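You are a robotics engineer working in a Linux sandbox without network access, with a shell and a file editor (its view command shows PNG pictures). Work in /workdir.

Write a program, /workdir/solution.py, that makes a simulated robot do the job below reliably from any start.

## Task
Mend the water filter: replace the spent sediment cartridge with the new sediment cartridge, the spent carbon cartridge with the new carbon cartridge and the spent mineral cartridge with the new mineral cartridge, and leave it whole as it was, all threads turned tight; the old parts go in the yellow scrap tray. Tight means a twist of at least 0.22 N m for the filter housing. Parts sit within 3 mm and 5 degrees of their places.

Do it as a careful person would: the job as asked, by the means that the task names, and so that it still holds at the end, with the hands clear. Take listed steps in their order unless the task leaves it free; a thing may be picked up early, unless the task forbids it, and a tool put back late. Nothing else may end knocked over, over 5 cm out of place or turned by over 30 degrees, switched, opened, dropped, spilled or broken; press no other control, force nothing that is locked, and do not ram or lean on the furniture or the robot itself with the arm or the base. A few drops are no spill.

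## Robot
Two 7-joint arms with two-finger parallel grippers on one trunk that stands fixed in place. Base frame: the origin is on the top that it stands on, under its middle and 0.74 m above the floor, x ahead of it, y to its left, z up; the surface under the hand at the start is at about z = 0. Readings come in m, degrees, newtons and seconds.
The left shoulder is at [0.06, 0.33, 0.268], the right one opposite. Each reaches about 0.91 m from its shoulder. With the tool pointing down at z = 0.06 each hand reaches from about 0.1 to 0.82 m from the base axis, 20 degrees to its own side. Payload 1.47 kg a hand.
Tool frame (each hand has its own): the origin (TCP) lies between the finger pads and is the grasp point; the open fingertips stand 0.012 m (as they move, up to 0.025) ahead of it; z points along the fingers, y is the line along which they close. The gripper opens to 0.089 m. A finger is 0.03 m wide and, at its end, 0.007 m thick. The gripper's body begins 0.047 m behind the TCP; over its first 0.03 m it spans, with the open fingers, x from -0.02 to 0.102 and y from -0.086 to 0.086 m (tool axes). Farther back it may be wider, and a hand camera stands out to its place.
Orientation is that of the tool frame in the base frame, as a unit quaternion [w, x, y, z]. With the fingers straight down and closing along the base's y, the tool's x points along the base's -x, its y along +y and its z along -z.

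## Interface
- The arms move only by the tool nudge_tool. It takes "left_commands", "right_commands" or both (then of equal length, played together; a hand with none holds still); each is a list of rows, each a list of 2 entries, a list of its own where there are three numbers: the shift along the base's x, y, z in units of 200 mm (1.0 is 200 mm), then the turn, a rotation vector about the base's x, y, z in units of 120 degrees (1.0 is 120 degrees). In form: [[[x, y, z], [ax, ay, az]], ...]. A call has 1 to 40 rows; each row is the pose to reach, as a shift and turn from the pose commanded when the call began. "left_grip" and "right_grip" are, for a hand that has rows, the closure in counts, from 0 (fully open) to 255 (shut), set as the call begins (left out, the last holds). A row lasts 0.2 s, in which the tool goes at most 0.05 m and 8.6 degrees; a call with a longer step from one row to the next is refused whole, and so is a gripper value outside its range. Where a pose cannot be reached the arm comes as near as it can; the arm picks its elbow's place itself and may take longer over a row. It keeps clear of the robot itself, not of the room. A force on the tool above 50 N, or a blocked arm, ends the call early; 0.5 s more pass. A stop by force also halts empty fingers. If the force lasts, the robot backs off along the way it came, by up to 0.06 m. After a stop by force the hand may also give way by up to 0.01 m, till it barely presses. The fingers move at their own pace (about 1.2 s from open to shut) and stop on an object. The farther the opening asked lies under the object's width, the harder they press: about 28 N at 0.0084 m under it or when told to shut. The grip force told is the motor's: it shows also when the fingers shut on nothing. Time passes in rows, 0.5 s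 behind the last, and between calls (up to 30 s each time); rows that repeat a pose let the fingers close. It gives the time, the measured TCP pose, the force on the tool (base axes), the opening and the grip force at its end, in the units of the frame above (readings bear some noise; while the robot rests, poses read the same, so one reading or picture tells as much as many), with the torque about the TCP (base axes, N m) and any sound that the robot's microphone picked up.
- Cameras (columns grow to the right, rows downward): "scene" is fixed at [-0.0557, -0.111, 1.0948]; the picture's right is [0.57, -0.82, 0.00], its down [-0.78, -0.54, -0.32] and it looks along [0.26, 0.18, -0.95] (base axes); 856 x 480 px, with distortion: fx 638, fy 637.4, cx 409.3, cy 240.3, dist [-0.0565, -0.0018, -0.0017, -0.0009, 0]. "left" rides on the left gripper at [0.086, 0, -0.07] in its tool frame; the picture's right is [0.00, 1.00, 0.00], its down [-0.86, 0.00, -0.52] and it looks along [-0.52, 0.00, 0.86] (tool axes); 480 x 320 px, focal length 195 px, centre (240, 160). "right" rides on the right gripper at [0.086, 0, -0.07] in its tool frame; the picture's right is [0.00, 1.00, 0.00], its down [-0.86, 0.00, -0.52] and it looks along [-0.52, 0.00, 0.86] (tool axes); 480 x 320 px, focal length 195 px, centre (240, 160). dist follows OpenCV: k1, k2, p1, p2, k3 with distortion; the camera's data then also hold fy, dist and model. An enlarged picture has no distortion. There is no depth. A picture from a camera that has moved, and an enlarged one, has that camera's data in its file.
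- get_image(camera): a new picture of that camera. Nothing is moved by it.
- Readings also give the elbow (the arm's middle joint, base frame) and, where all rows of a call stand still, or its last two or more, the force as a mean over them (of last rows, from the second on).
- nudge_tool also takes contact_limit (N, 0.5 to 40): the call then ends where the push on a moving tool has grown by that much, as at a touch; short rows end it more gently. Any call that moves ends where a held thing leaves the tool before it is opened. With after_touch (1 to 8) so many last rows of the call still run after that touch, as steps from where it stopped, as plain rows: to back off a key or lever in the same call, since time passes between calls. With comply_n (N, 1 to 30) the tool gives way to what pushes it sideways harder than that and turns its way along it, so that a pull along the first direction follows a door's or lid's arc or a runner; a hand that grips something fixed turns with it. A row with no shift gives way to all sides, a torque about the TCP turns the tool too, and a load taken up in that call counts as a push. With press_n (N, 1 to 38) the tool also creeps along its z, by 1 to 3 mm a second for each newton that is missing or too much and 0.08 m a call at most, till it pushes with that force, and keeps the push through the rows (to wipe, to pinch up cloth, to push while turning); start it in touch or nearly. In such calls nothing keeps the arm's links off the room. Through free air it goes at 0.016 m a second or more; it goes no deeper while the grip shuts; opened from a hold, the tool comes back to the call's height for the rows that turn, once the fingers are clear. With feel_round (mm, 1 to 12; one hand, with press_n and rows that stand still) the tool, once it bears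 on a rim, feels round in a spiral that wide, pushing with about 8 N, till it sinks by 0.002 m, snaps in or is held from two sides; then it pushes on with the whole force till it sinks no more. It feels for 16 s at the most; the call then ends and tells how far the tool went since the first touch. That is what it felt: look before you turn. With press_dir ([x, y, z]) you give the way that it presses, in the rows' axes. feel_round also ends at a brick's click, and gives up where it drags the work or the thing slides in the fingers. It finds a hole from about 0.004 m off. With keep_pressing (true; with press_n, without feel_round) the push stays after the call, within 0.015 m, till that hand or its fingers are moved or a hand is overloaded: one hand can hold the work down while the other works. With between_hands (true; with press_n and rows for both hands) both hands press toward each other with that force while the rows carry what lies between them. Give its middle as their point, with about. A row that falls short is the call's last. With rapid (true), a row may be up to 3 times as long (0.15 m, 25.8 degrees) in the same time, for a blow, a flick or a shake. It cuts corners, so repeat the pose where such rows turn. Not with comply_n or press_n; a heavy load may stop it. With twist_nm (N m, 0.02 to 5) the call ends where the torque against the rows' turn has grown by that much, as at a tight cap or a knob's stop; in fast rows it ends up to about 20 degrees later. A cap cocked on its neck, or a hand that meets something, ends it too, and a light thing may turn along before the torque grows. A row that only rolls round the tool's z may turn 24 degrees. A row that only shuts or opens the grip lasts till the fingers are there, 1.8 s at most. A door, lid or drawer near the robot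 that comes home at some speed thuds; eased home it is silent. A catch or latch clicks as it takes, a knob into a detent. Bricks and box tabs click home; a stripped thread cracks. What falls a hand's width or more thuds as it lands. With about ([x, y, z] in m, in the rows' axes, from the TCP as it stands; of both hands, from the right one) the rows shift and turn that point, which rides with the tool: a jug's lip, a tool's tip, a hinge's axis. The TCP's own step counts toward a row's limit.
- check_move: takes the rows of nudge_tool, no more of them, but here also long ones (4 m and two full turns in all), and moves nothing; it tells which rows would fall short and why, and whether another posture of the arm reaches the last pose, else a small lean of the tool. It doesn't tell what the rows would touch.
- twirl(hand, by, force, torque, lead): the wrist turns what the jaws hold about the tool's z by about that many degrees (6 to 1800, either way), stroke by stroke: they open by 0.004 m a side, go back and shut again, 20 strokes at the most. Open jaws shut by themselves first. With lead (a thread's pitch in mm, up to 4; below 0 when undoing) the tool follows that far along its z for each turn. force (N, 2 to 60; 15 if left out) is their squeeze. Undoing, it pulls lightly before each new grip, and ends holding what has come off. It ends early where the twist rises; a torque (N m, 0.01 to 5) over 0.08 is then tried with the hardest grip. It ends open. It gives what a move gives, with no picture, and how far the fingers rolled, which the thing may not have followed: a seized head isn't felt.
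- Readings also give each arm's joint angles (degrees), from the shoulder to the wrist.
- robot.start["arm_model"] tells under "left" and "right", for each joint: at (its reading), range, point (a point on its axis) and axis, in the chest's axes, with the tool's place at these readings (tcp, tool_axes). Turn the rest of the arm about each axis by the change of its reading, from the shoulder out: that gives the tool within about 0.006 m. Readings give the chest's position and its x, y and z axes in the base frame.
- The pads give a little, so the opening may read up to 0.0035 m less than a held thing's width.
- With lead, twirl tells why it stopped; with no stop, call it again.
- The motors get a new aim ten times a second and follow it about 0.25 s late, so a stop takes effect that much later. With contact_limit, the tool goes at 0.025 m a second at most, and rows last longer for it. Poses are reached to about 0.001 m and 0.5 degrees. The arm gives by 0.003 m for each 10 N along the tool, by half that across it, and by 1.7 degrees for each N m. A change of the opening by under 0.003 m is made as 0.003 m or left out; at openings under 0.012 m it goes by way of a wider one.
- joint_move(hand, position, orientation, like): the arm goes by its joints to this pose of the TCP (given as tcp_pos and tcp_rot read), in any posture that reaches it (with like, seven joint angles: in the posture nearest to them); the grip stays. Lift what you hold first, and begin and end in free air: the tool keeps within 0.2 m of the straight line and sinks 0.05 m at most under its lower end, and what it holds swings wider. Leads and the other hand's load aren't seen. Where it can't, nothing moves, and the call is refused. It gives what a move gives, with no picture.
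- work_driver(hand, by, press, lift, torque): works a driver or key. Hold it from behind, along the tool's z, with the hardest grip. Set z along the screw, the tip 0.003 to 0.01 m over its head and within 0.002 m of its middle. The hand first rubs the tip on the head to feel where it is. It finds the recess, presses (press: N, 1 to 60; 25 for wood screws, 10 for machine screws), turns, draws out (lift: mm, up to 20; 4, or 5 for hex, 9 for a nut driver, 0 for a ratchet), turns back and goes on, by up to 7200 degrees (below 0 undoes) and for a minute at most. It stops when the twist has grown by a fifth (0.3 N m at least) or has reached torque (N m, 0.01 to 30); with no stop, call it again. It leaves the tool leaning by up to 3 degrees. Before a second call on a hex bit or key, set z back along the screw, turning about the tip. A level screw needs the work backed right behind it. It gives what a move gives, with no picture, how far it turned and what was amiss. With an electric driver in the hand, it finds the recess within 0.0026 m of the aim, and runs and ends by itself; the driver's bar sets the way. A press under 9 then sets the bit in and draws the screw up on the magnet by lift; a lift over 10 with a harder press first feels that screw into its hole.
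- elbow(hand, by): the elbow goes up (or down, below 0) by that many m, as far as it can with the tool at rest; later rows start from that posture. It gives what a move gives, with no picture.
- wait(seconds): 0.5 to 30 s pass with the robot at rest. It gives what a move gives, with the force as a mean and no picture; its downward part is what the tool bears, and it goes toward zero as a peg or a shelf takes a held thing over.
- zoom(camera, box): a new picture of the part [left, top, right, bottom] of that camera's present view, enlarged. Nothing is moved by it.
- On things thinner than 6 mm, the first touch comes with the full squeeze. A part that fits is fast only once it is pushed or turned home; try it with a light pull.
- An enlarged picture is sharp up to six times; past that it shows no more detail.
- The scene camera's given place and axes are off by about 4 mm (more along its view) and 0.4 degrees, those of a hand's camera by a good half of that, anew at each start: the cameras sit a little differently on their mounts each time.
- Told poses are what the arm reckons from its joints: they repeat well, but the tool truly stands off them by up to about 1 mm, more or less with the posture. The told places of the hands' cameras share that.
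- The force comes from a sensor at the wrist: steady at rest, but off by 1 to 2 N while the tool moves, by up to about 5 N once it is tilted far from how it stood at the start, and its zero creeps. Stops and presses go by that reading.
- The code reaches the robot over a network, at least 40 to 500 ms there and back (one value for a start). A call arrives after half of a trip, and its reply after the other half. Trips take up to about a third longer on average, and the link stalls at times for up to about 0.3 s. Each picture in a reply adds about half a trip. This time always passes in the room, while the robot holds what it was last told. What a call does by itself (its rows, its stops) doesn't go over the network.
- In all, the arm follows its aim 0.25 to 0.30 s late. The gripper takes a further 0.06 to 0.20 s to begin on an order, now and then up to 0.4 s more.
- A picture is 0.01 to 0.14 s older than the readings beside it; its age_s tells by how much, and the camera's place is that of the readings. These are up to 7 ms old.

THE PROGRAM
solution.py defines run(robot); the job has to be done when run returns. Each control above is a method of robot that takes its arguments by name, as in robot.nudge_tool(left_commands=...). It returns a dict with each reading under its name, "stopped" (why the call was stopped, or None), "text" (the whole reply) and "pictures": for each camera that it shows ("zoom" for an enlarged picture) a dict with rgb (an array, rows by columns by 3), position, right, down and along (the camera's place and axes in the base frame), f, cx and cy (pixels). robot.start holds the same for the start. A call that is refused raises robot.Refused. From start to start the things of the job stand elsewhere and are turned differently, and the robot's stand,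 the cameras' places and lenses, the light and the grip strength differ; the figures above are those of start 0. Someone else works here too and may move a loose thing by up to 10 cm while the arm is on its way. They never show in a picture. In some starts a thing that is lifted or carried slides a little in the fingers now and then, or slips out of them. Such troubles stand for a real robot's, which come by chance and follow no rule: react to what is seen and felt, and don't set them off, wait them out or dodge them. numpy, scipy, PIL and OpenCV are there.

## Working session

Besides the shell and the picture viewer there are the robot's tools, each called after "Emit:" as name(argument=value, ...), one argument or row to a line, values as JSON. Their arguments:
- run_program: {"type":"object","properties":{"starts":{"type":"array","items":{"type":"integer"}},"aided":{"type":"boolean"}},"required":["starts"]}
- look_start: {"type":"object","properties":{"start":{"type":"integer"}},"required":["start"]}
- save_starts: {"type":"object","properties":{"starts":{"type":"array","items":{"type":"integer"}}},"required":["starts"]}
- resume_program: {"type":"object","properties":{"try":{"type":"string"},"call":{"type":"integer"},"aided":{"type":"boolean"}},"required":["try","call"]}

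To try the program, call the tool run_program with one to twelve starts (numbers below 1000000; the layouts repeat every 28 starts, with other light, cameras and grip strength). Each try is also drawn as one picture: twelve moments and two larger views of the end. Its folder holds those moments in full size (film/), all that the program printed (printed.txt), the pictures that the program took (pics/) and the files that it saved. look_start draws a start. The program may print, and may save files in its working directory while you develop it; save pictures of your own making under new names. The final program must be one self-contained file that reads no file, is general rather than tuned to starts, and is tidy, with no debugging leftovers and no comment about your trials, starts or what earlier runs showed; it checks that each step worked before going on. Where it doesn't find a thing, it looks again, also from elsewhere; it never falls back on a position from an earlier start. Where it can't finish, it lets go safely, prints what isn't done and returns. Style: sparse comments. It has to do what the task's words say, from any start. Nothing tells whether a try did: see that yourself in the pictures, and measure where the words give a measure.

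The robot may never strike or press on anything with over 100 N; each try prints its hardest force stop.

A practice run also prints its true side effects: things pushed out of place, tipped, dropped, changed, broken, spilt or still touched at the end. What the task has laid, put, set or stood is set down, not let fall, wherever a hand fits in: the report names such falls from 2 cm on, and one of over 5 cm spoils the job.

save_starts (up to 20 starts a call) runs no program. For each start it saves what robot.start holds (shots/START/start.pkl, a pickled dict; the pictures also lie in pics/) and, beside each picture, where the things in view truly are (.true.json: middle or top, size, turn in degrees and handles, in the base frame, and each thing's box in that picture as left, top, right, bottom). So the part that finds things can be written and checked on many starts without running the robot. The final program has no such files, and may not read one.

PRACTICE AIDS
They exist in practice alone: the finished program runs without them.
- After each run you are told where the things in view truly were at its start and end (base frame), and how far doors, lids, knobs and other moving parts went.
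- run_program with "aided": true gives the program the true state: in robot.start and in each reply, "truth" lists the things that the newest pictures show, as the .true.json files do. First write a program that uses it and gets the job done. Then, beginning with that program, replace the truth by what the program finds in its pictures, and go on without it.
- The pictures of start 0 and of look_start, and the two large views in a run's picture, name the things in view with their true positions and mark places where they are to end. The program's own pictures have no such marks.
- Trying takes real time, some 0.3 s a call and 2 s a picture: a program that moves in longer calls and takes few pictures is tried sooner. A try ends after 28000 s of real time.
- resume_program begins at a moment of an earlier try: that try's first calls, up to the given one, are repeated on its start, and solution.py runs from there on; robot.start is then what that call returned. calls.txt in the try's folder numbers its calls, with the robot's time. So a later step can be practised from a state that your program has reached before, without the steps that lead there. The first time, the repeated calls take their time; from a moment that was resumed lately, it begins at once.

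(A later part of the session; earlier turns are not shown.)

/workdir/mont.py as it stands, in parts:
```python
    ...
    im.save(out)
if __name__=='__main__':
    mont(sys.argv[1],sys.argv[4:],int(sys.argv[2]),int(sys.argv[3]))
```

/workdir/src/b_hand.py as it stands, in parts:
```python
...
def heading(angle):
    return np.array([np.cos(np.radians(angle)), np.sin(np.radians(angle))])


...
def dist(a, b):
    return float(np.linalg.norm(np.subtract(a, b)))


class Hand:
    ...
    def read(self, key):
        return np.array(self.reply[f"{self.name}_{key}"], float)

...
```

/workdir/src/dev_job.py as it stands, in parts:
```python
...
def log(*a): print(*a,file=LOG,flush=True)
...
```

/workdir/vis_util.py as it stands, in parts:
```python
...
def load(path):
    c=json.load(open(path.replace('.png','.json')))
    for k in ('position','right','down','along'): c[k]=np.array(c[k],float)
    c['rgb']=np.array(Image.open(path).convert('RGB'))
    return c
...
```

```bash
cd /workdir; cat src/c_room.py src/dev_job.py
```

```text
# ---------------------------------------------------------------- clearance

# An upright obstacle: in plan, all that lies within radius of the line from a to b.
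Post = namedtuple("Post", "a b radius top")
MAST = [Post((0.0, 0.0), (-0.1, 0.0), 0.052, 0.12), Post((-0.02, 0.0), (-0.08, 0.0), 0.035, 1.0)]


def gripper_points(p, gap):
    s = gap / 2
    corner = [(0.015, s + 0.007, 0.022), (0.015, s + 0.015, 0.012), (0.015, s + 0.017, -0.022),
              (0.008, s + 0.033, -0.039), (0.008, s + 0.049, -0.054), (0.022, 0.05, -0.048),
              (0.022, 0.02, -0.048), (0.035, 0.035, -0.16)]
    camera = [(0.075, -0.078), (0.1, -0.066), (0.113, -0.09), (0.055, -0.1), (-0.057, -0.082)]
    points = [(i * x, j * y, z) for x, y, z in corner for i in (-1, 1) for j in (-1, 1)]
    points += [(x, y, z) for x, z in camera for y in (-0.02, 0.0, 0.02)]
    return p.pos + turn_of(p).apply(points)


def beside(xy, post):
    a, line = np.asarray(post.a), np.subtract(post.b, post.a)
    along = np.clip((xy - a) @ line / (line @ line + 1e-12), 0.0, 1.0)
    return np.linalg.norm(xy - a - along[..., None] * line, axis=-1) - post.radius


def clearance(points, posts):
    least = points[:, 2].min()
    for post in posts:
        side, above = beside(points[:, :2], post), points[:, 2] - post.top
        least = min(least, np.where(np.minimum(side, above) > 0, np.hypot(side, above), np.maximum(side, above)).min())
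    return least

import pickle, time
STAGES=("sediment","carbon","mineral")
DECK=0.03
class Part:
    def __init__(s,name,radius,height,depth,xy,foot):
        s.name,s.radius,s.height,s.depth,s.xy,s.foot=name,radius,height,depth,np.array(xy[:2],float),foot
    @property
    def top(s): return s.foot+s.height
    def post(s): return Post(s.xy,s.xy,s.radius,s.top)
class Lost(Exception): pass
LOG=open('log.txt','w')
def log(*a): print(*a,file=LOG,flush=True)
class Job:
    def __init__(s,robot):
        s.robot=robot; s.L,s.R=Hand(robot,'left'),Hand(robot,'right'); s.hands=(s.L,s.R)
        s.shots=[]; s.truth={}; s.elbow=[0,0]
        s.L.side_room=0.3; s.barred=[]
        def nudge(f,**kw):
            h=kw.get('hand') or ('left' if 'left_commands' in kw else 'right')
            try: r=getattr(robot,f)(**kw)
            except robot.Refused as e: log('REFUSED',f,h,np.round(kw.get('position',0),3),np.round(kw.get('like',0)),e); raise
            s.elbow[0]=min(s.elbow[0],r['right_elbow'][1])
            extra=[l for l in r['text'].split('\n') if not l.startswith(('left','right','time_s','chest','head pan'))]
            log(f"  {r['time_s']} {h[0]} n={len(kw.get(h+'_commands',[]))} p={r[h+'_tcp_pos']} F={r[h+'_wrist_force']} T={r[h+'_ft_torque']} g={r[h+'_finger_gap']} el={r[h+'_elbow']} q={np.round(r[h+'_joint angles']).astype(int)}",{k:v for k,v in kw.items() if 'comm' not in k and f=='nudge_tool'},r['stopped'] or '',' | '.join(extra))
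            return r
        class P:
            def __getattr__(_,k): return (lambda **kw: nudge(k,**kw)) if k in('nudge_tool','joint_move') else getattr(robot,k)
        s.L.robot=s.R.robot=P()
    def shot(s,h,tag,box=None):
        r=s.robot.get_image(camera=h.name) if box is None else s.robot.zoom(camera=h.name,box=box)
        p=dict(list(r['pictures'].values())[0]); p.update(hand=h.name,tag=tag,pose=tuple(h.measured()),gap=h.gap,truth=r.get('truth',[])); s.shots.append(p)
        s.note(r); return p['truth']
    def note(s,r):
        for t in r.get('truth',[]):
            if 'centre' not in t: continue
            key=t['name']
            if key=='filter housing':
                if not hasattr(s,'housings'): key+=str(round(t['centre'][1],2))
                else: continue
            if 'mill' not in key and key in s.truth and dist(s.truth[key]['centre'],t['centre'])>0.003: log('   truth',key,s.truth[key]['centre'],'->',t['centre'],t['tilt'])
            s.truth[key]=t
    def survey(s):
        s.note(s.robot.start)
        for h in (s.R,s.L): h.move(at_height(h.pose,0.40))
        s.R.rest()
        for h in s.hands:
            for x,y,yaws in ((0.30,0.33,(90,270)),(0.32,0.06,(60,210))):
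                h.travel(pose(x,y*h.side,0.37,yaws[0]*h.side)); s.shot(h,'survey')
                h.roll(yaws[1]*h.side,None); s.shot(h,'survey')
            if h is s.L: h.rest()
        hs=sorted([t['centre'] for k,t in s.truth.items() if k.startswith('filter housing')],key=lambda c:-c[1])
        s.seats=[np.array(c[:2]) for c in hs]
        s.housings=[Part('filter housing',0.029,0.122,0.010,c,DECK) for c in s.seats]
        s.spent=[Part(f'spent {n} cartridge',0.0215,0.1,0.016,c,DECK) for n,c in zip(STAGES,s.seats)]
        s.new=[Part(f'new {n} cartridge',0.0215,0.1,0.016,s.truth[f'new {n} cartridge']['centre'],0) for n in STAGES]
        s.parts=s.housings+s.spent+s.new
        row=(s.seats[2]-s.seats[0])/0.2; back=np.array([-row[1],row[0]]); tap=s.seats[2]+0.075*row
        s.fixed=MAST+[Post(h.column,h.column,0.065,0.4) for h in s.hands]+[Post(s.seats[0]-0.015*row,s.seats[2]+0.055*row,0.065,0.04),Post(tap+0.03*back,tap-0.045*back,0.006,0.177)]
        s.R.side_room=max(0.005,-(s.seats[2][1]-0.51+0.16)-0.33)
        for h,c in ((s.R,s.seats[2]),(s.L,s.seats[0])):
            s.use(h)
            h.travel(h.aim(c,HOVER,90)); s.shot(h,'calib',[160,90,320,210])
            h.roll(h.aim(c,HOVER,270).yaw,None); s.shot(h,'calib',[160,90,320,210])
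    def leaflet(s):
        t=s.truth['water filter leaflet']; c=np.array(t['centre'][:2]); u=heading(t['yaw']); v=np.array([-u[1],u[0]])
        return [Post(c+v*d-0.21*u,c+v*d+0.21*u,0.02,(d+0.11)*1.37) for d in (-0.08,-0.04,0,0.04,0.08)]
    def posts(s,but):
        return s.fixed+s.leaflet()+[p.post() for p in s.parts if dist(p.xy,but)>0.01]
    def use(s,h):
        for o in s.hands:
            if o is not h: o.rest()
    def grips(s,h,part,xy,foot,pitch):
        posts=[p for p in s.posts(xy) if dist(p.a,part.xy)>0.001]; out=[]
        other=min(o.radius(xy) for o in s.hands if o is not h)
        if other<0.17: return []
        for tw in range(75,301,15):
            p=h.aim(xy,foot+part.height-part.depth,tw,pitch)
            r=h.radius(p.pos-turn_of(p).apply([0,0,0.25]))
            if not 0.152<r<0.665 or any(n==h.name and dist(q.pos[:2],p.pos[:2])<0.02 and abs(q.yaw-p.yaw)<20 and q.pitch==pitch for n,q in s.barred): continue
            room=clearance(gripper_points(p,2*part.radius+0.02),posts)
            if room>0.003:
                out.append((min(room,0.02)-3e-5*abs(tw-180)-0.02*max(0,r-0.45)-0.2*max(0,0.18-r)-0.15*max(0,0.34-other),p))
        return sorted(out,key=lambda o:-o[0])[:3]
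    def free(s,h,p,high):
        ok=h.reaches(p) and h.reaches(at_height(p,high))
        if not ok: s.barred.append((h.name,p))
        return ok
    def plan(s,part,goals,foot):
        for _ in range(20):
            plans=[]
            for h in s.hands:
                for pitch in (0,-12,-22,15):
                    A=s.grips(h,part,part.xy,part.foot,pitch)
                    if not A: continue
                    for xy,cost in goals:
                        for sb,b in s.grips(h,part,xy,foot,pitch)[:1]:
                            plans.append((A[0][0]+sb-cost-0.0008*abs(pitch)+0.001*h.side,h,A[0][1],b))
            if not plans: break
            sc,h,a,b=max(plans,key=lambda o:o[0]); s.use(h); high=0.195+part.height-part.depth
            ok=s.free(h,a,high) and s.free(h,b,high)
            log('plan',part.name,h.name,round(sc,4),a,b,ok)
            if ok: return h,a,b
        raise Failed('no way for '+part.name)
    def spots(s,part,near):
        out=[]; t=s.truth['yellow scrap tray']; c=np.array(t['centre'][:2]); v=heading(t['yaw']+90)
        posts=s.posts((9,9))+[Post(c-0.05*v,c+0.05*v,0.09,0.035)]
        for x in np.arange(0.05,0.6,0.02):
            for y in np.arange(s.seats[2][1]-0.3,s.seats[0][1]+0.14,0.02):
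                xy=np.array([x,y]); room=min(beside(xy,p) for p in posts)-part.radius
                if room>0.025: out.append((xy,0.05*dist(xy,near)+0.3*max(0,0.075-room)+0.15*max(0,0.3-min(o.radius(xy) for o in s.hands))*0.3))
        return sorted(out,key=lambda o:o[1])[:12]
    def seen(s,truth,part):
        c=[t for t in truth if t['name']==part.name and 'centre' in t]
        if part in s.housings: c=[t for t in c if all(dist(t['centre'][:2],o.xy)>0.01 for o in s.housings if o is not part)]
        return c[0] if c else None
    def inhand(s,h,part,tag):
        t=s.seen(s.shot(h,tag,[150,110,330,300]),part); m=h.measured()
        log('INHAND',tag,part.name,t and (np.round(turn_of(m).inv().apply(np.array(t['centre'])-m.pos),4),t['tilt'],t['yaw']),h.gap)
        return t
    def pick(s,h,part,a):
        wide=2*part.radius+0.022
        if not h.travel(at_height(a,HOVER)): print('BARRED',part.name); s.barred.append((h.name,a)); return None
        s.shot(h,'hoverwide '+part.name) if part in s.new else None
        t=s.seen(s.shot(h,'hover '+part.name,[160,70,320,210]),part)
        if t is None or dist(t['centre'][:2],part.xy)>0.004:
            t=s.seen(s.shot(h,'moved '+part.name),part) or s.seen(s.robot.get_image(camera='scene')['truth'],part)
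            print('MOVED',part.name,part.xy,t); part.xy=np.array(t['centre'][:2]); return None
        a=pose(*t['centre'][:2],a.pos[2],a.yaw,a.pitch)
        if not h.move(at_height(a,part.top+0.035),gap=wide) or not h.move(a,contact_limit=5): raise Lost('touch on descent '+part.name)
        return a
    def close(s,h,part):
        g=h.grip(0.0)
        if abs(g-2*part.radius)>0.004: raise Lost(f'gap {g} {part.name}')
    def deliver(s,h,part,b,foot):
        high=0.195+part.height-part.depth
        ok=h.move(at_height(h.pose,high),step=0.025)
        if not ok: raise Lost('lift '+part.name)
        s.inhand(h,part,'lifted')
        ok=h.travel(at_height(b,high)); t=s.inhand(h,part,'carried')
        if not ok: raise Lost('carry '+part.name)
        off=np.array(t['centre'])-h.pose.pos-[0,0,part.depth-part.height/2]
        if np.linalg.norm(off)>0.004 or t['tilt']>1: print('SLID',part.name,np.round(off,4),t['tilt'])
        b=Pose(b.pos-off,b.yaw,b.pitch)
        first=0.145 if (foot>0.02 and part in s.housings) else foot+0.035
        ok=h.move(raised(b,first-foot))
        if ok: s.inhand(h,part,'low')
        if not ok: raise Lost('lower '+part.name)
        h.move(raised(b,-0.004),contact_limit=4)
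        log('SET',part.name,round(h.pose.pos[2]-b.pos[2],4))
        if h.pose.pos[2]-b.pos[2]>0.004: raise Lost('high '+part.name)
        part.xy,part.foot=b.pos[:2]+off[:2],foot
    def release(s,h,part):
        h.grip(2*part.radius+0.022); h.move(at_height(h.pose,HOVER))
        t=s.seen(s.shot(h,'left '+part.name,[160,90,320,210]),part); log('LEFT',t)
    def recover(s,h,part,e):
        print('LOST',e,h.name,h.reply['time_s'],h.reply['stopped'],h.pose.pos.round(3),h.gap)
        if h.gap>0.02: raise Failed('still held')
        h.play([at_height(h.pose,h.pose.pos[2]+0.001)],gap=FULL_GAP); h.move(at_height(h.pose,0.30)); s.robot.wait(seconds=2)
        t=s.seen(s.shot(h,'fallen '+part.name),part) or s.seen(s.robot.get_image(camera='scene')['truth'],part)
        print('   now',t and (t['centre'],t['tilt'],t['yaw']))
        if t is None or t['tilt']>3:
            c=h.pose.pos if t is None else t['centre']
            for tw in (90,180,270): h.travel(h.aim(c,0.30,tw)); s.shot(h,'fallen '+part.name)
            raise Failed('fallen')
        part.xy=np.array(t['centre'][:2]); part.foot=t['foot_top_z'][0]
    def transfer(s,part,goals,foot):
        for _ in range(6):
            h,a,b=s.plan(part,goals(),foot)
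            try:
                if not s.pick(h,part,a): continue
                s.close(h,part); s.deliver(h,part,b,foot); return h
            except Lost as e: s.recover(h,part,e)
        raise Failed('tries')
    def unscrew(s,i):
        part=s.housings[i]; seat=s.seats[i]
        h=min(s.hands,key=lambda h:h.radius(seat)-0.03*h.side); s.use(h)
        lo,hi=sorted(h.aim(seat,0,tw).yaw for tw in (55,305)); z=part.top-0.007
        s.pick(h,part,pose(*seat,z,lo)); turned=0
        while True:
            h.roll(hi,0.0); turned+=250
            if turned>600:
                f=h.read('wrist_force')[2]; h.play([raised(h.pose,0.005)]*2)
                pull=f-h.read('wrist_force')[2]; log('PULL',turned,pull)
                if h.pose.pos[2]-h.measured().pos[2]<0.0015 and h.read('wrist_force')[2]>-3.5: break
                h.play([raised(h.pose,-0.005)])
            if turned>1500: raise Failed('stuck')
            h.roll(lo,0.068)
        part.foot=0.036
        best=None
        for xy,cost in s.spots(part,seat):
            for sb,b in s.grips(h,part,xy,0.0,0):
                if best is None or sb-cost>best[0]: best=(sb-cost,b)
        try: s.deliver(h,part,best[1],0.0)
        except Lost as e:
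            s.recover(h,part,e); h=s.transfer(part,lambda:s.spots(part,seat),0.0)
        s.release(h,part); return h
    def screw(s,i,h):
        part=s.housings[i]; seat=s.seats[i]
        h=s.transfer(part,lambda:[(seat,0)],0.036)
        lo,hi=sorted(h.aim(seat,0,tw).yaw for tw in (55,305)); turned=0; tq=0
        while turned<1300:
            if h.pose.yaw<lo+25: h.roll(hi,0.068)
            y0=h.pose.yaw
            if turned<30: ok=h.roll(max(lo,y0-45),0.0,step=8,twist_nm=0.3)
            elif turned<660: ok=h.roll(max(lo,y0-(670-turned)),0.0,twist_nm=0.3)
            else: ok=h.roll(y0-np.clip((0.42-tq)/0.025,1.5,15),0.0,step=4)
            turned+=y0-h.pose.yaw; tq=h.read('ft_torque')[2]
            log('STROKE',ok,turned,h.read('ft_torque'))
            if tq>0.35: break
        part.foot=DECK; s.release(h,part); t=s.seen(s.shots[-1]['truth'],part)
        print('tight',i,h.name,round(tq,2),round(turned),t['centre'][2],end='; ')
    def tray_goals(s,i):
        t=s.truth['yellow scrap tray']; c=np.array(t['centre'][:2]); v=heading(t['yaw']+90)
        return [(c+d*v+e*heading(t['yaw']),0) for d in (-0.065,0,0.065) for e in (0,) if all(dist(c+d*v,p.xy)>0.05 for p in s.spent)]
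    def probe(s):
        s.survey()
        for p in s.new:
            s.release(s.transfer(p,lambda:s.spots(p,p.xy+[0.1,-0.1]),0.0),p)
    def work(s):
        s.survey()
        for i in range(3):
            h=s.unscrew(i)
            s.release(s.transfer(s.spent[i],lambda:s.tray_goals(i),0.004),s.spent[i])
            s.release(s.transfer(s.new[i],lambda:[(s.seats[i],0)],DECK),s.new[i])
            s.screw(i,h)
        for h in s.hands: h.rest()
def run(robot):
    j=Job(robot)
    try: j.work()
    except (Lost,Failed) as e:
        print('LOST',e,j.L.reply['stopped'],j.R.reply['stopped'])
        for h in j.hands: j.shot(h,'lost')
        for t in robot.get_image(camera='scene')['truth']:
            if t.get('tilt'): print(t)
    finally:
        print('right elbow min y',j.elbow[0])
        pickle.dump(j.shots,open('shots.pkl','wb'))
```

```bash
cd /workdir; for s in 13 14 18; do echo == $s; grep -n -B3 "blocked" runs/016_start$s/log.txt | cut -c1-330 | head -8; done; cat vis_util.py; python3 -c "
import pickle,numpy as np
s=pickle.load(open('shots/0/start.pkl','rb'))
m=s['arm_model']['right']
for k,v in m.items(): print(k,np.round(v,3).tolist())
"
```

```text
== 13
143-  302.8 r n=9 p=[0.2699, 0.1301, 0.2788] F=[-0.2, 0.2, -1.5] T=[-0.05, -0.04, -0.01] g=0.0429 el=[0.0939, -0.258, 0.5547] q=[ 63   5   3 102   0  72   0] {}  
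144-   truth spent carbon cartridge [0.27, 0.13, 0.08] -> [0.27, 0.13, 0.245] 0
145-INHAND lifted spent carbon cartridge (array([-0.    ,  0.0001,  0.0338]), 0, -90.0) 0.0429
146:  306.4 r n=0 p=[0.2162, -0.0976, 0.3229] F=[-0.3, 0.2, -1.5] T=[-0.04, -0.04, 0.0] g=0.0429 el=[-0.0981, -0.382, 0.5151] q=[ 25 -43  21 135  14  86  -9] {} stopped (right hand): the arm was blocked (forearm on something outside); the commanded pose is now the measured one the right forearm leant on something, up to 80 N | h
== 14
149-  308.6 r n=7 p=[0.2081, -0.2083, 0.1233] F=[-0.4, -0.3, -2.4] T=[0.05, -0.03, 0.01] g=0.042 el=[-0.1999, -0.324, 0.4131] q=[  6 -69  39 175  38  73 -30] {}  
150-   truth spent carbon cartridge [0.208, -0.209, 0.244] -> [0.208, -0.208, 0.089] 0
151-INHAND low spent carbon cartridge (array([ 0.0001, -0.0003,  0.0343]), 0, -111.0) 0.042
152:  310.8 r n=4 p=[0.2089, -0.2095, 0.1231] F=[0.2, -0.1, -2.0] T=[0.04, 0.01, 0.01] g=0.042 el=[-0.17, -0.385, 0.449] q=[ 19 -62  24 176  24  65 -19] {'contact_limit': 4} stopped in row 2 (right hand): the arm was blocked (forearm on something outside); the commanded pose is now the measured one the right forearm leant on som
== 18
51-  117.0 r n=7 p=[0.2437, -0.3223, 0.1229] F=[-0.2, 0.1, -0.9] T=[-0.01, -0.03, 0.0] g=0.0415 el=[-0.174, -0.3391, 0.4518] q=[  2 -62   0 178   0  64   0] {}  
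52-   truth spent sediment cartridge [0.245, -0.323, 0.245] -> [0.244, -0.322, 0.089] 0
53-INHAND low spent sediment cartridge (array([ 0.0002, -0.0003,  0.0339]), 0, -145.0) 0.0415
54:  121.1 r n=4 p=[0.2446, -0.3212, 0.1102] F=[0.0, 0.1, -0.6] T=[0.02, -0.01, 0.0] g=0.0415 el=[-0.11, -0.5669, 0.3311] q=[ 46 -84 -54 176 -53  85  41] {'contact_limit': 4} stopped in row 3 (right hand): the arm was blocked (forearm on something outside); the commanded pose is now the measured one the right forearm leant on so
import json, numpy as np, cv2
from PIL import Image
def load(path):
    c=json.load(open(path.replace('.png','.json')))
    for k in ('position','right','down','along'): c[k]=np.array(c[k],float)
    c['rgb']=np.array(Image.open(path).convert('RGB'))
    return c
def ray(c,u,v):
    if 'dist' in c:
        K=np.array([[c['f'],0,c['cx']],[0,c.get('fy',c['f']),c['cy']],[0,0,1]])
        x,y=cv2.undistortPoints(np.array([[[u,v]]],float),K,np.array(c['dist'],float))[0,0]
    else: x,y=(u-c['cx'])/c['f'],(v-c['cy'])/c['f']
    return c['along']+x*c['right']+y*c['down']
def onz(c,u,v,z):
    d=ray(c,u,v); return c['position']+d*(z-c['position'][2])/d[2]
def proj(c,P):
    P=np.asarray(P,float)-c['position']
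    z=P@c['along']; x=P@c['right']/z; y=P@c['down']/z
    if 'dist' in c:
        k1,k2,p1,p2,k3=c['dist']; r2=x*x+y*y; g=1+k1*r2+k2*r2*r2+k3*r2**3
        x,y=x*g+2*p1*x*y+p2*(r2+2*x*x),y*g+p1*(r2+2*y*y)+2*p2*x*y
    return np.stack([c['cx']+c['f']*x,c['cy']+c.get('fy',c['f'])*y],-1)
def tri(obs):
    A=np.zeros((3,3));b=np.zeros(3)
    for c,u,v in obs:
        d=ray(c,u,v);d/=np.linalg.norm(d);M=np.eye(3)-np.outer(d,d);A+=M;b+=M@c['position']
    return np.linalg.solve(A,b)
at [84.65, -19.09, -51.79, 119.33, -15.55, 73.32, -141.02]
range [[-175.0, 175.0], [-116.0, 118.0], [-175.0, 175.0], [-3.0, 181.0], [-175.0, 175.0], [-95.0, 178.0], [-175.0, 175.0]]
point [[0.06, -0.33, 0.0], [0.06, -0.33, 0.0], [0.051, -0.425, 0.277], [0.095, -0.399, 0.288], [0.38, -0.195, 0.261], [0.38, -0.195, 0.261], [0.439, -0.147, 0.164]]
axis [[0.0, 0.0, 1.0], [-0.996, 0.093, 0.0], [-0.03, -0.326, 0.945], [-0.547, 0.797, 0.257], [0.744, 0.603, -0.287], [-0.629, 0.777, 0.0], [0.0, 0.0, -1.0]]Traceback (most recent call last):
  File "<string>", line 5, in <module>
    for k,v in m.items(): print(k,np.round(v,3).tolist())
                                  ~~~~~~~~^^^^^
    return _wrapfunc(a, 'round', decimals=decimals, out=out)
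    return _wrapit(obj, method, *args, **kwds)
    result = getattr(arr, method)(*args, **kwds)
numpy._core._exceptions._UFuncOutputCastingError: Cannot cast ufunc 'multiply' output from dtype('float64') to dtype('bool') with casting rule 'same_kind'
```

View /workdir/start0/pics/000_scene.png

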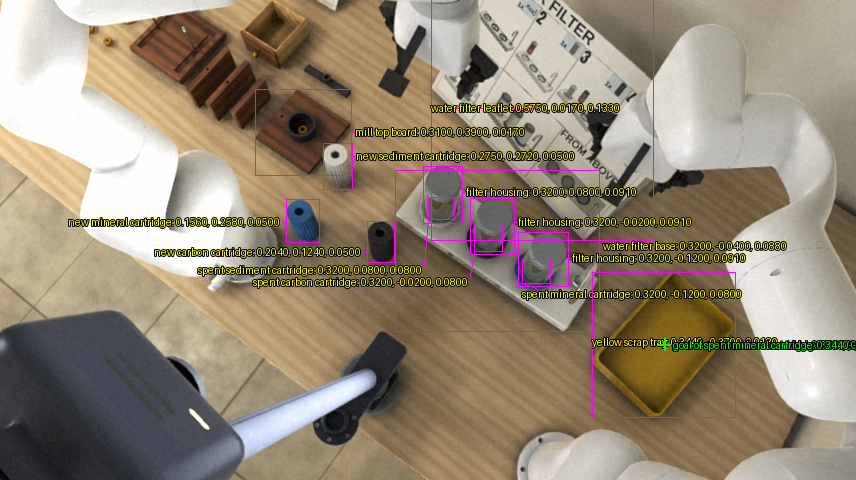

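```bash
cd /workdir; cat > ds.py <<'E'
import pickle,glob,numpy as np,cv2
RUNS=sorted(glob.glob('runs/014_start*')+glob.glob('runs/015_start*')+glob.glob('runs/016_start*'))
def shots(run):
    S=pickle.load(open(run+'/shots.pkl','rb'))
    for s in S:
        for k in ('position','right','down','along'): s[k]=np.array(s[k],float)
    return S
def sheet(ims,out,cols,w=None,labels=None):
    ims=[np.ascontiguousarray(i if i.ndim==3 else np.dstack([i]*3)).astype(np.uint8) for i in ims]
    if w: ims=[cv2.resize(i,(w,int(i.shape[0]*w/i.shape[1])),interpolation=cv2.INTER_AREA) for i in ims]
    H=max(i.shape[0] for i in ims);W=max(i.shape[1] for i in ims)
    rows=-(-len(ims)//cols);o=np.zeros((rows*H,cols*W,3),np.uint8)
    for k,i in enumerate(ims):
        if labels: cv2.putText(i,str(labels[k]),(3,12),0,0.4,(255,0,0),1)
        o[k//cols*H:k//cols*H+i.shape[0],k%cols*W:k%cols*W+i.shape[1]]=i
    cv2.imwrite(out,o[...,::-1])
E
python3 -c "
from ds import *
S=shots('runs/016_start3')
print([s['tag'] for s in S])
sheet([s['rgb'] for s in S if s['tag']=='survey'],'pics/a.png',4,400)
T=[s for s in S if s['tag']!='survey']
sheet([s['rgb'] for s in T][-16:],'pics/b.png',4,400,[s['tag'] for s in T][-16:])
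"
python3 - <<'E'
import json,glob,numpy as np
for i in range(28):
    T={}
    for f in glob.glob(f'/workdir/shots/{i}/pics/*.true.json'):
        d=json.load(open(f)); d=d if isinstance(d,list) else d.get('things',d)
        for t in d:
            if 'centre' in t: T[t['name']]=t
    g=lambda n:(np.round(T[n]['centre'][:2],2).tolist()+([round(T[n]['yaw'])] if 'cart' not in n else [])) if n in T else None
    print(i,g('water filter base')[:2],'L',g('water filter leaflet'),'T',g('yellow scrap tray'),*[g(f'new {k} cartridge') for k in ('sediment','carbon','mineral')])
E
```

```text
['survey', 'survey', 'survey', 'survey', 'survey', 'survey', 'survey', 'survey', 'calib', 'calib', 'calib', 'calib', 'hover filter housing', 'lifted', 'carried', 'low', 'left filter housing', 'hover spent sediment cartridge', 'lifted', 'carried', 'low', 'left spent sediment cartridge', 'hoverwide new sediment cartridge', 'hover new sediment cartridge', 'lifted', 'carried', 'low', 'left new sediment cartridge', 'hover filter housing', 'lifted', 'carried', 'low', 'left filter housing', 'hover filter housing', 'lifted', 'carried', 'low', 'left filter housing', 'hover spent carbon cartridge', 'lifted', 'carried', 'low', 'left spent carbon cartridge', 'hoverwide new carbon cartridge', 'hover new carbon cartridge', 'lifted', 'carried', 'low', 'left new carbon cartridge', 'hover filter housing', 'lifted', 'carried', 'low', 'left filter housing', 'hover filter housing', 'lifted', 'carried', 'fallen filter housing', 'hover filter housing', 'lost', 'lost']
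0 [0.32, -0.04] L [0.57, 0.02, -104] T [0.34, -0.37, -100] [0.28, 0.27] [0.2, 0.12] [0.16, 0.26]
1 [0.22, 0.11] L [0.52, 0.22, -81] T [0.3, -0.21, -82] [0.25, 0.37] [0.32, 0.34] [0.08, 0.13]
2 [0.32, -0.24] L [0.63, -0.24, -84] T [0.24, -0.52, -88] [0.32, -0.01] [0.14, 0.02] [0.19, -0.32]
3 [0.32, -0.24] L [0.58, -0.17, -91] T [0.21, -0.52, -82] [0.12, 0.03] [0.39, 0.08] [0.39, -0.01]
4 [0.32, 0.06] L [0.6, -0.04, -90] T [0.37, -0.24, -83] [0.21, 0.34] [0.2, 0.12] [0.44, 0.16]
5 [0.32, -0.04] L [0.62, -0.06, -81] T [0.34, -0.35, -112] [0.2, -0.09] [0.42, 0.11] [0.02, 0.12]
6 [0.32, -0.04] L [0.64, -0.09, -87] T [0.28, -0.35, -80] [0.16, 0.24] [0.44, 0.02] [0.38, 0.19]
7 [0.32, -0.24] L [0.58, -0.3, -84] T [0.2, -0.54, -72] [0.21, -0.19] [0.42, -0.29] [0.42, -0.15]
8 [0.32, 0.06] L [0.6, 0.07, -96] T [0.32, -0.25, -68] [0.2, 0.03] [0.27, 0.34] [0.43, 0.28]
9 [0.32, -0.24] L [0.57, -0.36, -93] T [0.23, -0.53, -102] [0.2, 0.05] [0.14, -0.12] [0.27, 0.01]
10 [0.32, -0.04] L [0.62, -0.13, -94] T [0.3, -0.35, -93] [0.38, 0.2] [0.15, 0.21] [0.16, -0.1]
11 [0.32, -0.24] L [0.61, -0.26, -76] T [0.26, -0.53, -86] [0.14, -0.09] [0.21, -0.24] [0.33, 0.02]
12 [0.32, -0.04] L [0.56, -0.07, -83] T [0.26, -0.37, -91] [0.12, 0.14] [0.28, 0.27] [0.5, 0.2]
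13 [0.27, 0.11] L [0.55, 0.04, -86] T None [0.26, 0.37] [0.16, 0.13] [0.44, 0.35]
14 [0.32, 0.11] L [0.64, 0.08, -84] T [0.27, -0.2, -79] [0.45, 0.22] [0.2, 0.16] [0.4, 0.36]
15 [0.32, 0.06] L [0.59, 0.11, -80] T [0.3, -0.24, -106] [0.41, 0.09] [0.2, 0.3] [0.2, 0.14]
16 [0.32, -0.14] L [0.61, -0.2, -87] T [0.25, -0.44, -104] [0.32, 0.17] [0.12, -0.01] [0.55, 0.09]
17 [0.32, -0.04] L [0.59, 0.06, -90] T [0.4, -0.34, -97] [0.43, 0.02] [0.25, 0.18] [0.17, -0.04]
18 [0.32, -0.04] L [0.57, -0.02, -86] T [0.3, -0.35, -112] [0.16, -0.06] [0.1, 0.17] [0.38, 0.25]
19 [0.32, 0.06] L [0.63, 0.03, -96] T [0.3, -0.24, -102] [0.17, 0.14] [0.36, 0.34] [0.46, 0.39]
20 [0.32, 0.06] L [0.65, 0.1, -86] T [0.28, -0.27, -69] [0.27, 0.34] [0.18, 0.12] [0.4, 0.36]
21 [0.32, 0.06] L [0.63, 0.01, -89] T [0.32, -0.23, -89] [0.15, 0.12] [0.36, 0.37] [0.17, 0.26]
22 [0.27, 0.11] L [0.56, 0.25, -81] T [0.25, -0.21, -108] [0.08, 0.2] [0.38, 0.16] [0.22, 0.41]
23 [0.32, -0.04] L [0.63, 0.0, -85] T [0.28, -0.33, -93] [0.14, 0.13] [0.07, 0.17] [0.39, 0.22]
24 [0.32, -0.14] L [0.64, -0.03, -93] T [0.26, -0.44, -83] [0.48, 0.04] [0.45, -0.17] [0.19, 0.03]
25 [0.32, -0.24] L [0.64, -0.14, -85] T [0.24, -0.56, -115] [0.31, 0.0] [0.17, -0.18] [0.47, -0.18]
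26 [0.32, 0.06] L [0.62, 0.06, -78] T [0.27, -0.26, -67] [0.24, 0.31] [0.13, 0.17] [0.35, 0.31]
27 [0.32, -0.24] L [0.6, -0.24, -74] T [0.22, -0.55, -97] [0.12, -0.1] [0.29, -0.02] [0.3, 0.07]
```

View /workdir/pics/a.png

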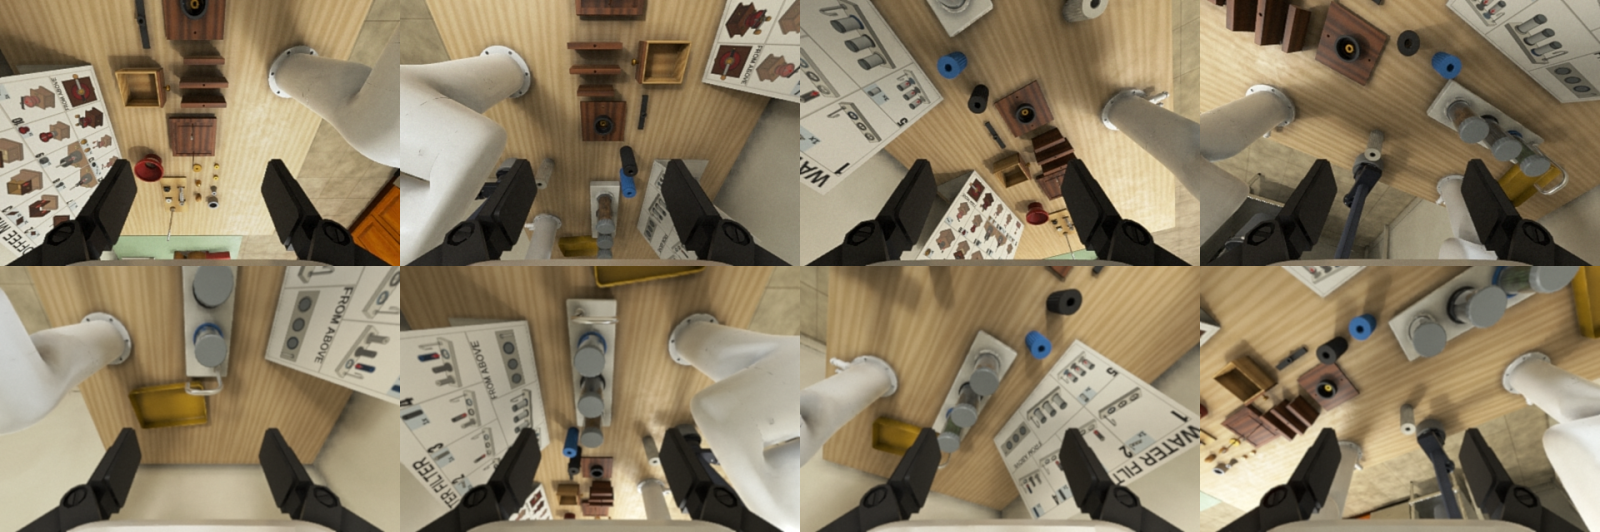

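View /workdir/pics/b.png

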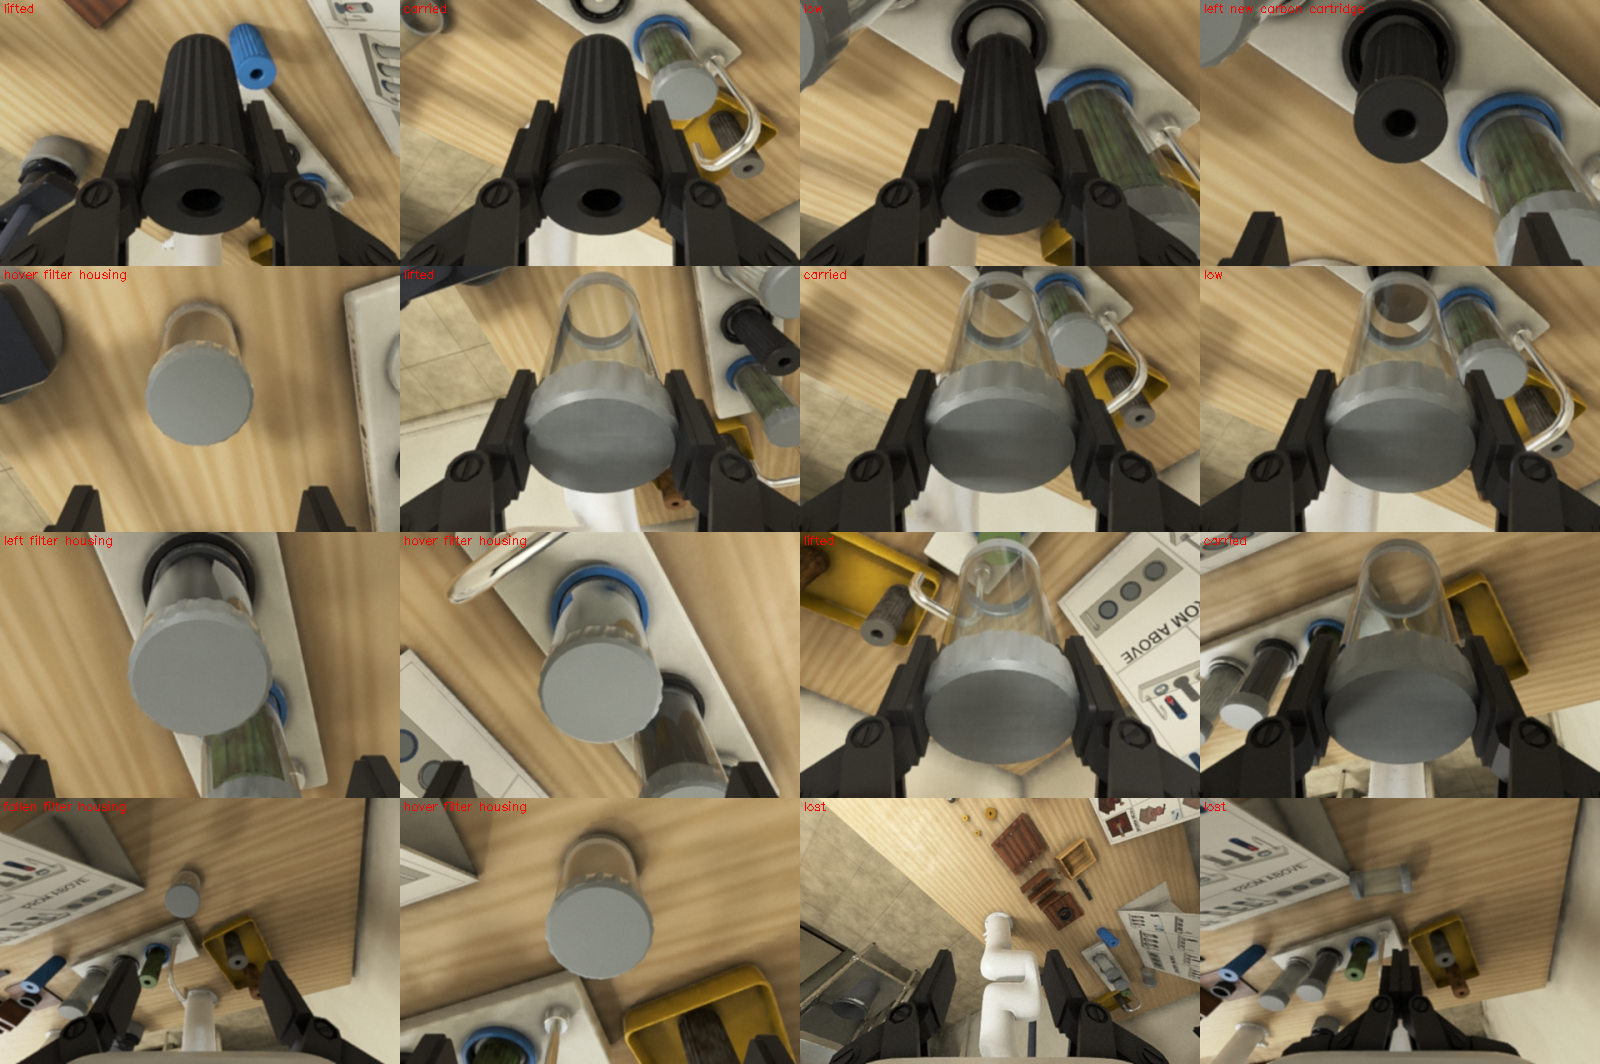

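```bash
cd /workdir; cat > src/d_see.py <<'E'

# ---------------------------------------------------------------- seeing

class Grid:
    """A patch of the table's plan; rows run along x and columns along y."""

    def __init__(self, low, high, step):
        self.low, self.step = np.array(low, float), step
        self.xy = np.stack(np.meshgrid(*(np.arange(a, b, step) for a, b in zip(low, high)), indexing="ij"), axis=-1)

    @classmethod
    def round(cls, xy, reach, step):
        return cls(np.subtract(xy, reach), np.add(xy, reach), step)

    def peaks(self, score, least, apart=0.03):
        top = (score == ndimage.maximum_filter(score, int(apart / self.step))) & (score > least)
        return sorted(zip(score[top], self.xy[top]), key=lambda peak: -peak[0])


class View:
    def __init__(self, picture, gap, shift=0.0):
        self.rgb = picture["rgb"]
        self.eye = np.array(picture["position"], float) + shift
        self.axes = np.array([picture["right"], picture["down"], picture["along"]], float)
        self.f, self.centre = picture["f"], np.array([picture["cx"], picture["cy"]])
        self.gap = gap
        self.tones = np.log(self.rgb.astype(np.float32) + 12.0)

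    def project(self, points):
        """Pixels of the points, and which of them are in the picture and clear of the fingers."""
        local = (points - self.eye) @ self.axes.T
        ray = local[..., :2] / np.maximum(local[..., 2:], 1e-3)
        uv = self.centre + self.f * ray - 0.5
        inside = np.all((uv > 1) & (uv < np.array(self.rgb.shape[1::-1]) - 2), axis=-1)
        free = (ray[..., 1] < 0.13) | ((np.abs(ray[..., 0]) < self.gap / 0.23) & (ray[..., 1] < 0.7))
        return uv.astype(np.float32), inside & free

    def sample(self, image, points):
        uv, seen = self.project(points)
        return cv2.remap(image, uv, None, cv2.INTER_LINEAR, borderMode=cv2.BORDER_REPLICATE), seen

    def plan(self, grid, z, image=None):
        points = np.dstack([grid.xy, np.full(grid.xy.shape[:2], z)])
        return self.sample(self.tones if image is None else image, points)

    def trust(self, xy, z):
        """How much this view counts at a place: most when it looks down on it from near."""
        drop = self.eye[2] - z
        return (drop ** 2 / (drop ** 2 + np.sum((xy - self.eye[:2]) ** 2, axis=-1))) ** 2


def edge_field(tones, blur, soft):
    """Edges as complex numbers: the angle is twice the normal's, the size saturates at 1."""
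    tones = cv2.GaussianBlur(tones, (0, 0), blur)
    slope = cv2.Sobel(tones, -1, 0, 1, scale=0.125) + 1j * cv2.Sobel(tones, -1, 1, 0, scale=0.125)
    field = (slope ** 2).mean(axis=2)
    return field / (np.abs(field) + soft ** 2)


def ring_response(field, radius):
    span = np.arange(-int(radius + 3), int(radius + 3) + 1)
    place = span[:, None] + 1j * span
    kernel = np.exp(-0.5 * ((np.abs(place) - radius) / 0.6) ** 2)
    kernel = kernel / kernel.sum() * np.exp(2j * np.angle(place))
    return sum(cv2.filter2D(part(field).astype(np.float32), -1, part(kernel).astype(np.float32))
               for part in (np.real, np.imag))


def find_discs(views, grid, z, radii, least):
    """Places where the views agree on concentric circles at the height z."""
    total = weight = 0.0
    for view in views:
        tones, seen = view.plan(grid, z)
        field = edge_field(tones, 0.6, 0.02)
        seen = ndimage.minimum_filter(seen, int(1.6 * radii[0] / grid.step), mode="nearest")
        trust = seen * view.trust(grid.xy, z)
        total += trust * np.mean([ring_response(field, r / grid.step) for r in radii], axis=0)
        weight += trust
    return grid.peaks(total / (weight + 0.15), least)


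def disc_colour(views, xy, z):
    angles = np.arange(0, 360, 20)
    ring = np.array([[[*(xy + r * heading(a)), z] for a in angles] for r in (0.012, 0.016)])
    best = sorted((v for v in views if v.project(ring)[1].all()), key=lambda v: -v.trust(xy, z))[:3]
    return np.median([np.median(v.sample(v.rgb, ring)[0], axis=(0, 1)) for v in best], axis=0) if best else np.zeros(3)
E
cat > t1.py <<'E'
from ds import *
import time
exec(''.join(open(f'src/{n}.py').read() for n in ('a_head','b_hand','c_room','d_see')))
G=Grid((-0.06,-0.75),(0.68,0.62),0.002)
def truth(S):
    T={}
    for s in S:
        for t in s['truth']:
            if 'centre' in t: T[t['name']+(str(round(t['centre'][1],2)) if t['name']=='filter housing' else '')]=t
    return T
if __name__=='__main__':
  for run in RUNS:
    S=[s for s in shots(run) if s['tag']=='survey']; T=truth(S); V=[View(s,s['gap']) for s in S]
    t0=time.time(); o=run[5:]
    for z,radii,key in ((0.152,(0.0285,),'filter housing'),(0.1,(0.0215,0.007),'new')):
        P=find_discs(V,G,z,radii,0.1); good=[];bad=[]
        for sc,xy in P:
            m=[k for k,t in T.items() if k.startswith(key) and dist(t['centre'][:2],xy)<0.01]
            if m: good.append(f"{m[0][4:7] if key=='new' else ''}{sc:.2f}/{1000*dist(T[m[0]]['centre'][:2],xy):.0f}"+(str(disc_colour(V,xy,z).astype(int).tolist()).replace(' ','') if key=='new' else ''))
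            else: bad.append(f'{sc:.2f}'+str(xy.round(2).tolist()).replace(' ',''))
        o+=' | '+' '.join(sorted(good))+' X '+' '.join(bad[:1])
    print(o)
  print(time.time()-t0)
E
python3 t1.py
```

```text
014_start2 | 0.54/2 0.58/2 0.58/3 X 0.38[0.42,0.53] | car0.67/3[49,48,45] min0.80/1[53,82,119] sed0.72/1[192,179,162] X 0.33[0.31,0.57]
014_start4 | 0.55/2 0.58/0 0.59/2 X 0.38[0.29,0.48] | car0.62/1[49,47,43] min0.70/1[56,88,123] sed0.67/3[217,207,181] X 0.35[0.31,0.44]
015_start0 | 0.60/0 0.61/0 0.66/0 X 0.33[0.4,0.47] | car0.74/2[52,51,48] min0.73/2[48,83,125] sed0.79/1[195,190,174] X 0.50[0.31,0.4]
015_start15 | 0.51/0 0.53/0 0.54/2 X 0.39[0.29,0.48] | car0.55/1[53,47,40] min0.59/2[53,78,103] sed0.66/0[152,143,119] X 0.40[0.51,0.02]
015_start16 | 0.41/4 0.47/2 0.50/0 X 0.31[0.4,0.37] | car0.49/4[42,40,37] min0.65/3[56,90,124] sed0.77/1[233,226,200] X 0.46[0.31,0.32]
015_start20 | 0.51/2 0.56/0 0.56/2 X 0.36[0.3,0.48] | car0.45/3[36,34,29] min0.54/1[63,103,137] sed0.59/2[207,199,177] X 0.40[0.56,0.02]
015_start21 | 0.47/2 0.55/3 0.61/2 X 0.33[0.51,0.03] | car0.52/2[42,41,37] min0.60/0[59,98,140] sed0.55/1[193,184,165] X 0.40[0.54,-0.07]
015_start22 | 0.56/4 0.58/0 0.63/3 X 0.39[0.27,0.44] | car0.67/1[38,36,33] min0.78/2[56,84,122] sed0.46/2[219,212,202] X 0.49[0.27,0.48]
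015_start23 | 0.53/2 0.56/3 0.59/4 X 0.36[0.3,0.41] | car0.56/3[43,38,32] min0.66/2[55,88,116] sed0.66/4[136,119,96] X 0.52[0.31,0.39]
015_start24 | 0.50/3 0.53/0 0.54/0 X 0.38[0.52,0.01] | car0.46/4[41,39,30] min0.69/1[57,90,123] sed0.65/1[189,179,147] X 0.45[0.31,0.32]
015_start27 | 0.55/0 0.61/0 0.62/0 X 0.41[0.42,0.53] | car0.73/2[42,39,34] min0.82/1[56,93,138] sed0.78/4[173,165,149] X 0.37[0.31,0.57]
015_start5 | 0.56/0 0.57/0 0.59/3 X 0.34[0.5,-0.02] | car0.67/2[43,41,34] min0.68/4[96,139,177] sed0.77/1[230,210,173] X 0.54[0.31,0.4]
015_start6 | 0.60/2 0.60/3 0.61/0 X 0.36[0.3,0.38] | car0.75/2[58,53,45] min0.72/1[69,113,161] sed0.72/3[209,202,179] X 0.54[0.31,0.39]
015_start7 | 0.49/2 0.54/4 0.58/0 X 0.39[0.27,-0.44] | car0.52/2[37,35,31] min0.64/1[46,76,108] sed0.59/3[167,160,143] X 0.37[0.31,0.57]
016_start1 | 0.51/2 0.55/2 0.56/2 X 0.36[0.25,0.36] | car0.69/0[41,38,33] min0.67/2[75,105,139] sed0.80/1[183,173,149] X 0.49[0.23,0.48]
016_start10 | 0.56/0 0.58/0 0.62/0 X 0.33[0.4,0.47] | car0.69/1[43,39,31] min0.81/1[66,109,149] sed0.72/1[234,224,190] X 0.58[0.31,0.4]
016_start11 | 0.50/2 0.51/3 0.54/0 X 0.45[0.42,0.53] | car0.68/3[43,42,38] min0.69/2[40,69,99] sed0.76/3[195,197,185] X 0.36[0.31,0.57]
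016_start12 | 0.58/2 0.64/2 0.68/2 X 0.32[0.4,0.47] | car0.76/1[55,50,41] min0.74/2[65,97,126] sed0.70/1[179,165,138] X 0.58[0.31,0.4]
016_start13 | 0.55/3 0.56/2 0.60/3 X 0.41[0.27,0.44] | car0.70/2[41,39,31] min0.71/3[58,91,126] sed0.84/2[212,206,180] X 0.42[0.27,0.48]
016_start14 | 0.59/2 0.62/2 0.72/2 X 0.46[0.31,0.45] | car0.75/2[43,40,36] min0.80/2[57,95,135] sed0.77/2[186,175,154] X 0.42[0.55,-0.04]
016_start15 | 0.49/2 0.52/2 0.52/2 X 0.40[0.29,0.48] | car0.55/2[52,48,40] min0.61/2[54,77,104] sed0.66/0[151,141,116] X 0.41[0.51,0.02]
016_start17 | 0.65/2 0.66/0 0.66/2 X 0.32[0.4,0.47] | car0.73/0[55,54,48] min0.76/1[65,131,194] sed0.71/1[198,193,169] X 0.49[0.31,0.39]
016_start18 | 0.58/2 0.59/0 0.62/2 X 0.35[0.4,0.47] | car0.63/1[43,41,32] min0.69/1[65,118,160] sed0.80/1[220,217,182] X 0.55[0.31,0.4]
016_start3 | 0.55/2 0.57/0 0.58/4 X 0.43[0.43,0.52] | car0.63/1[43,40,35] min0.74/1[49,82,117] sed0.67/2[202,194,172] X 0.39[0.31,0.57]
016_start8 | 0.59/0 0.59/2 0.61/2 X 0.36[0.29,0.48] | car0.73/2[57,53,47] min0.74/0[56,91,124] sed0.76/2[180,170,145] X 0.50[0.5,-0.0]
016_start9 | 0.46/0 0.48/2 0.49/0 X 0.45[0.42,0.52] | car0.67/4[51,47,42] min0.76/0[40,64,88] sed0.72/1[139,126,104] X 0.38[0.31,0.57]
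0.9884252548217773
```

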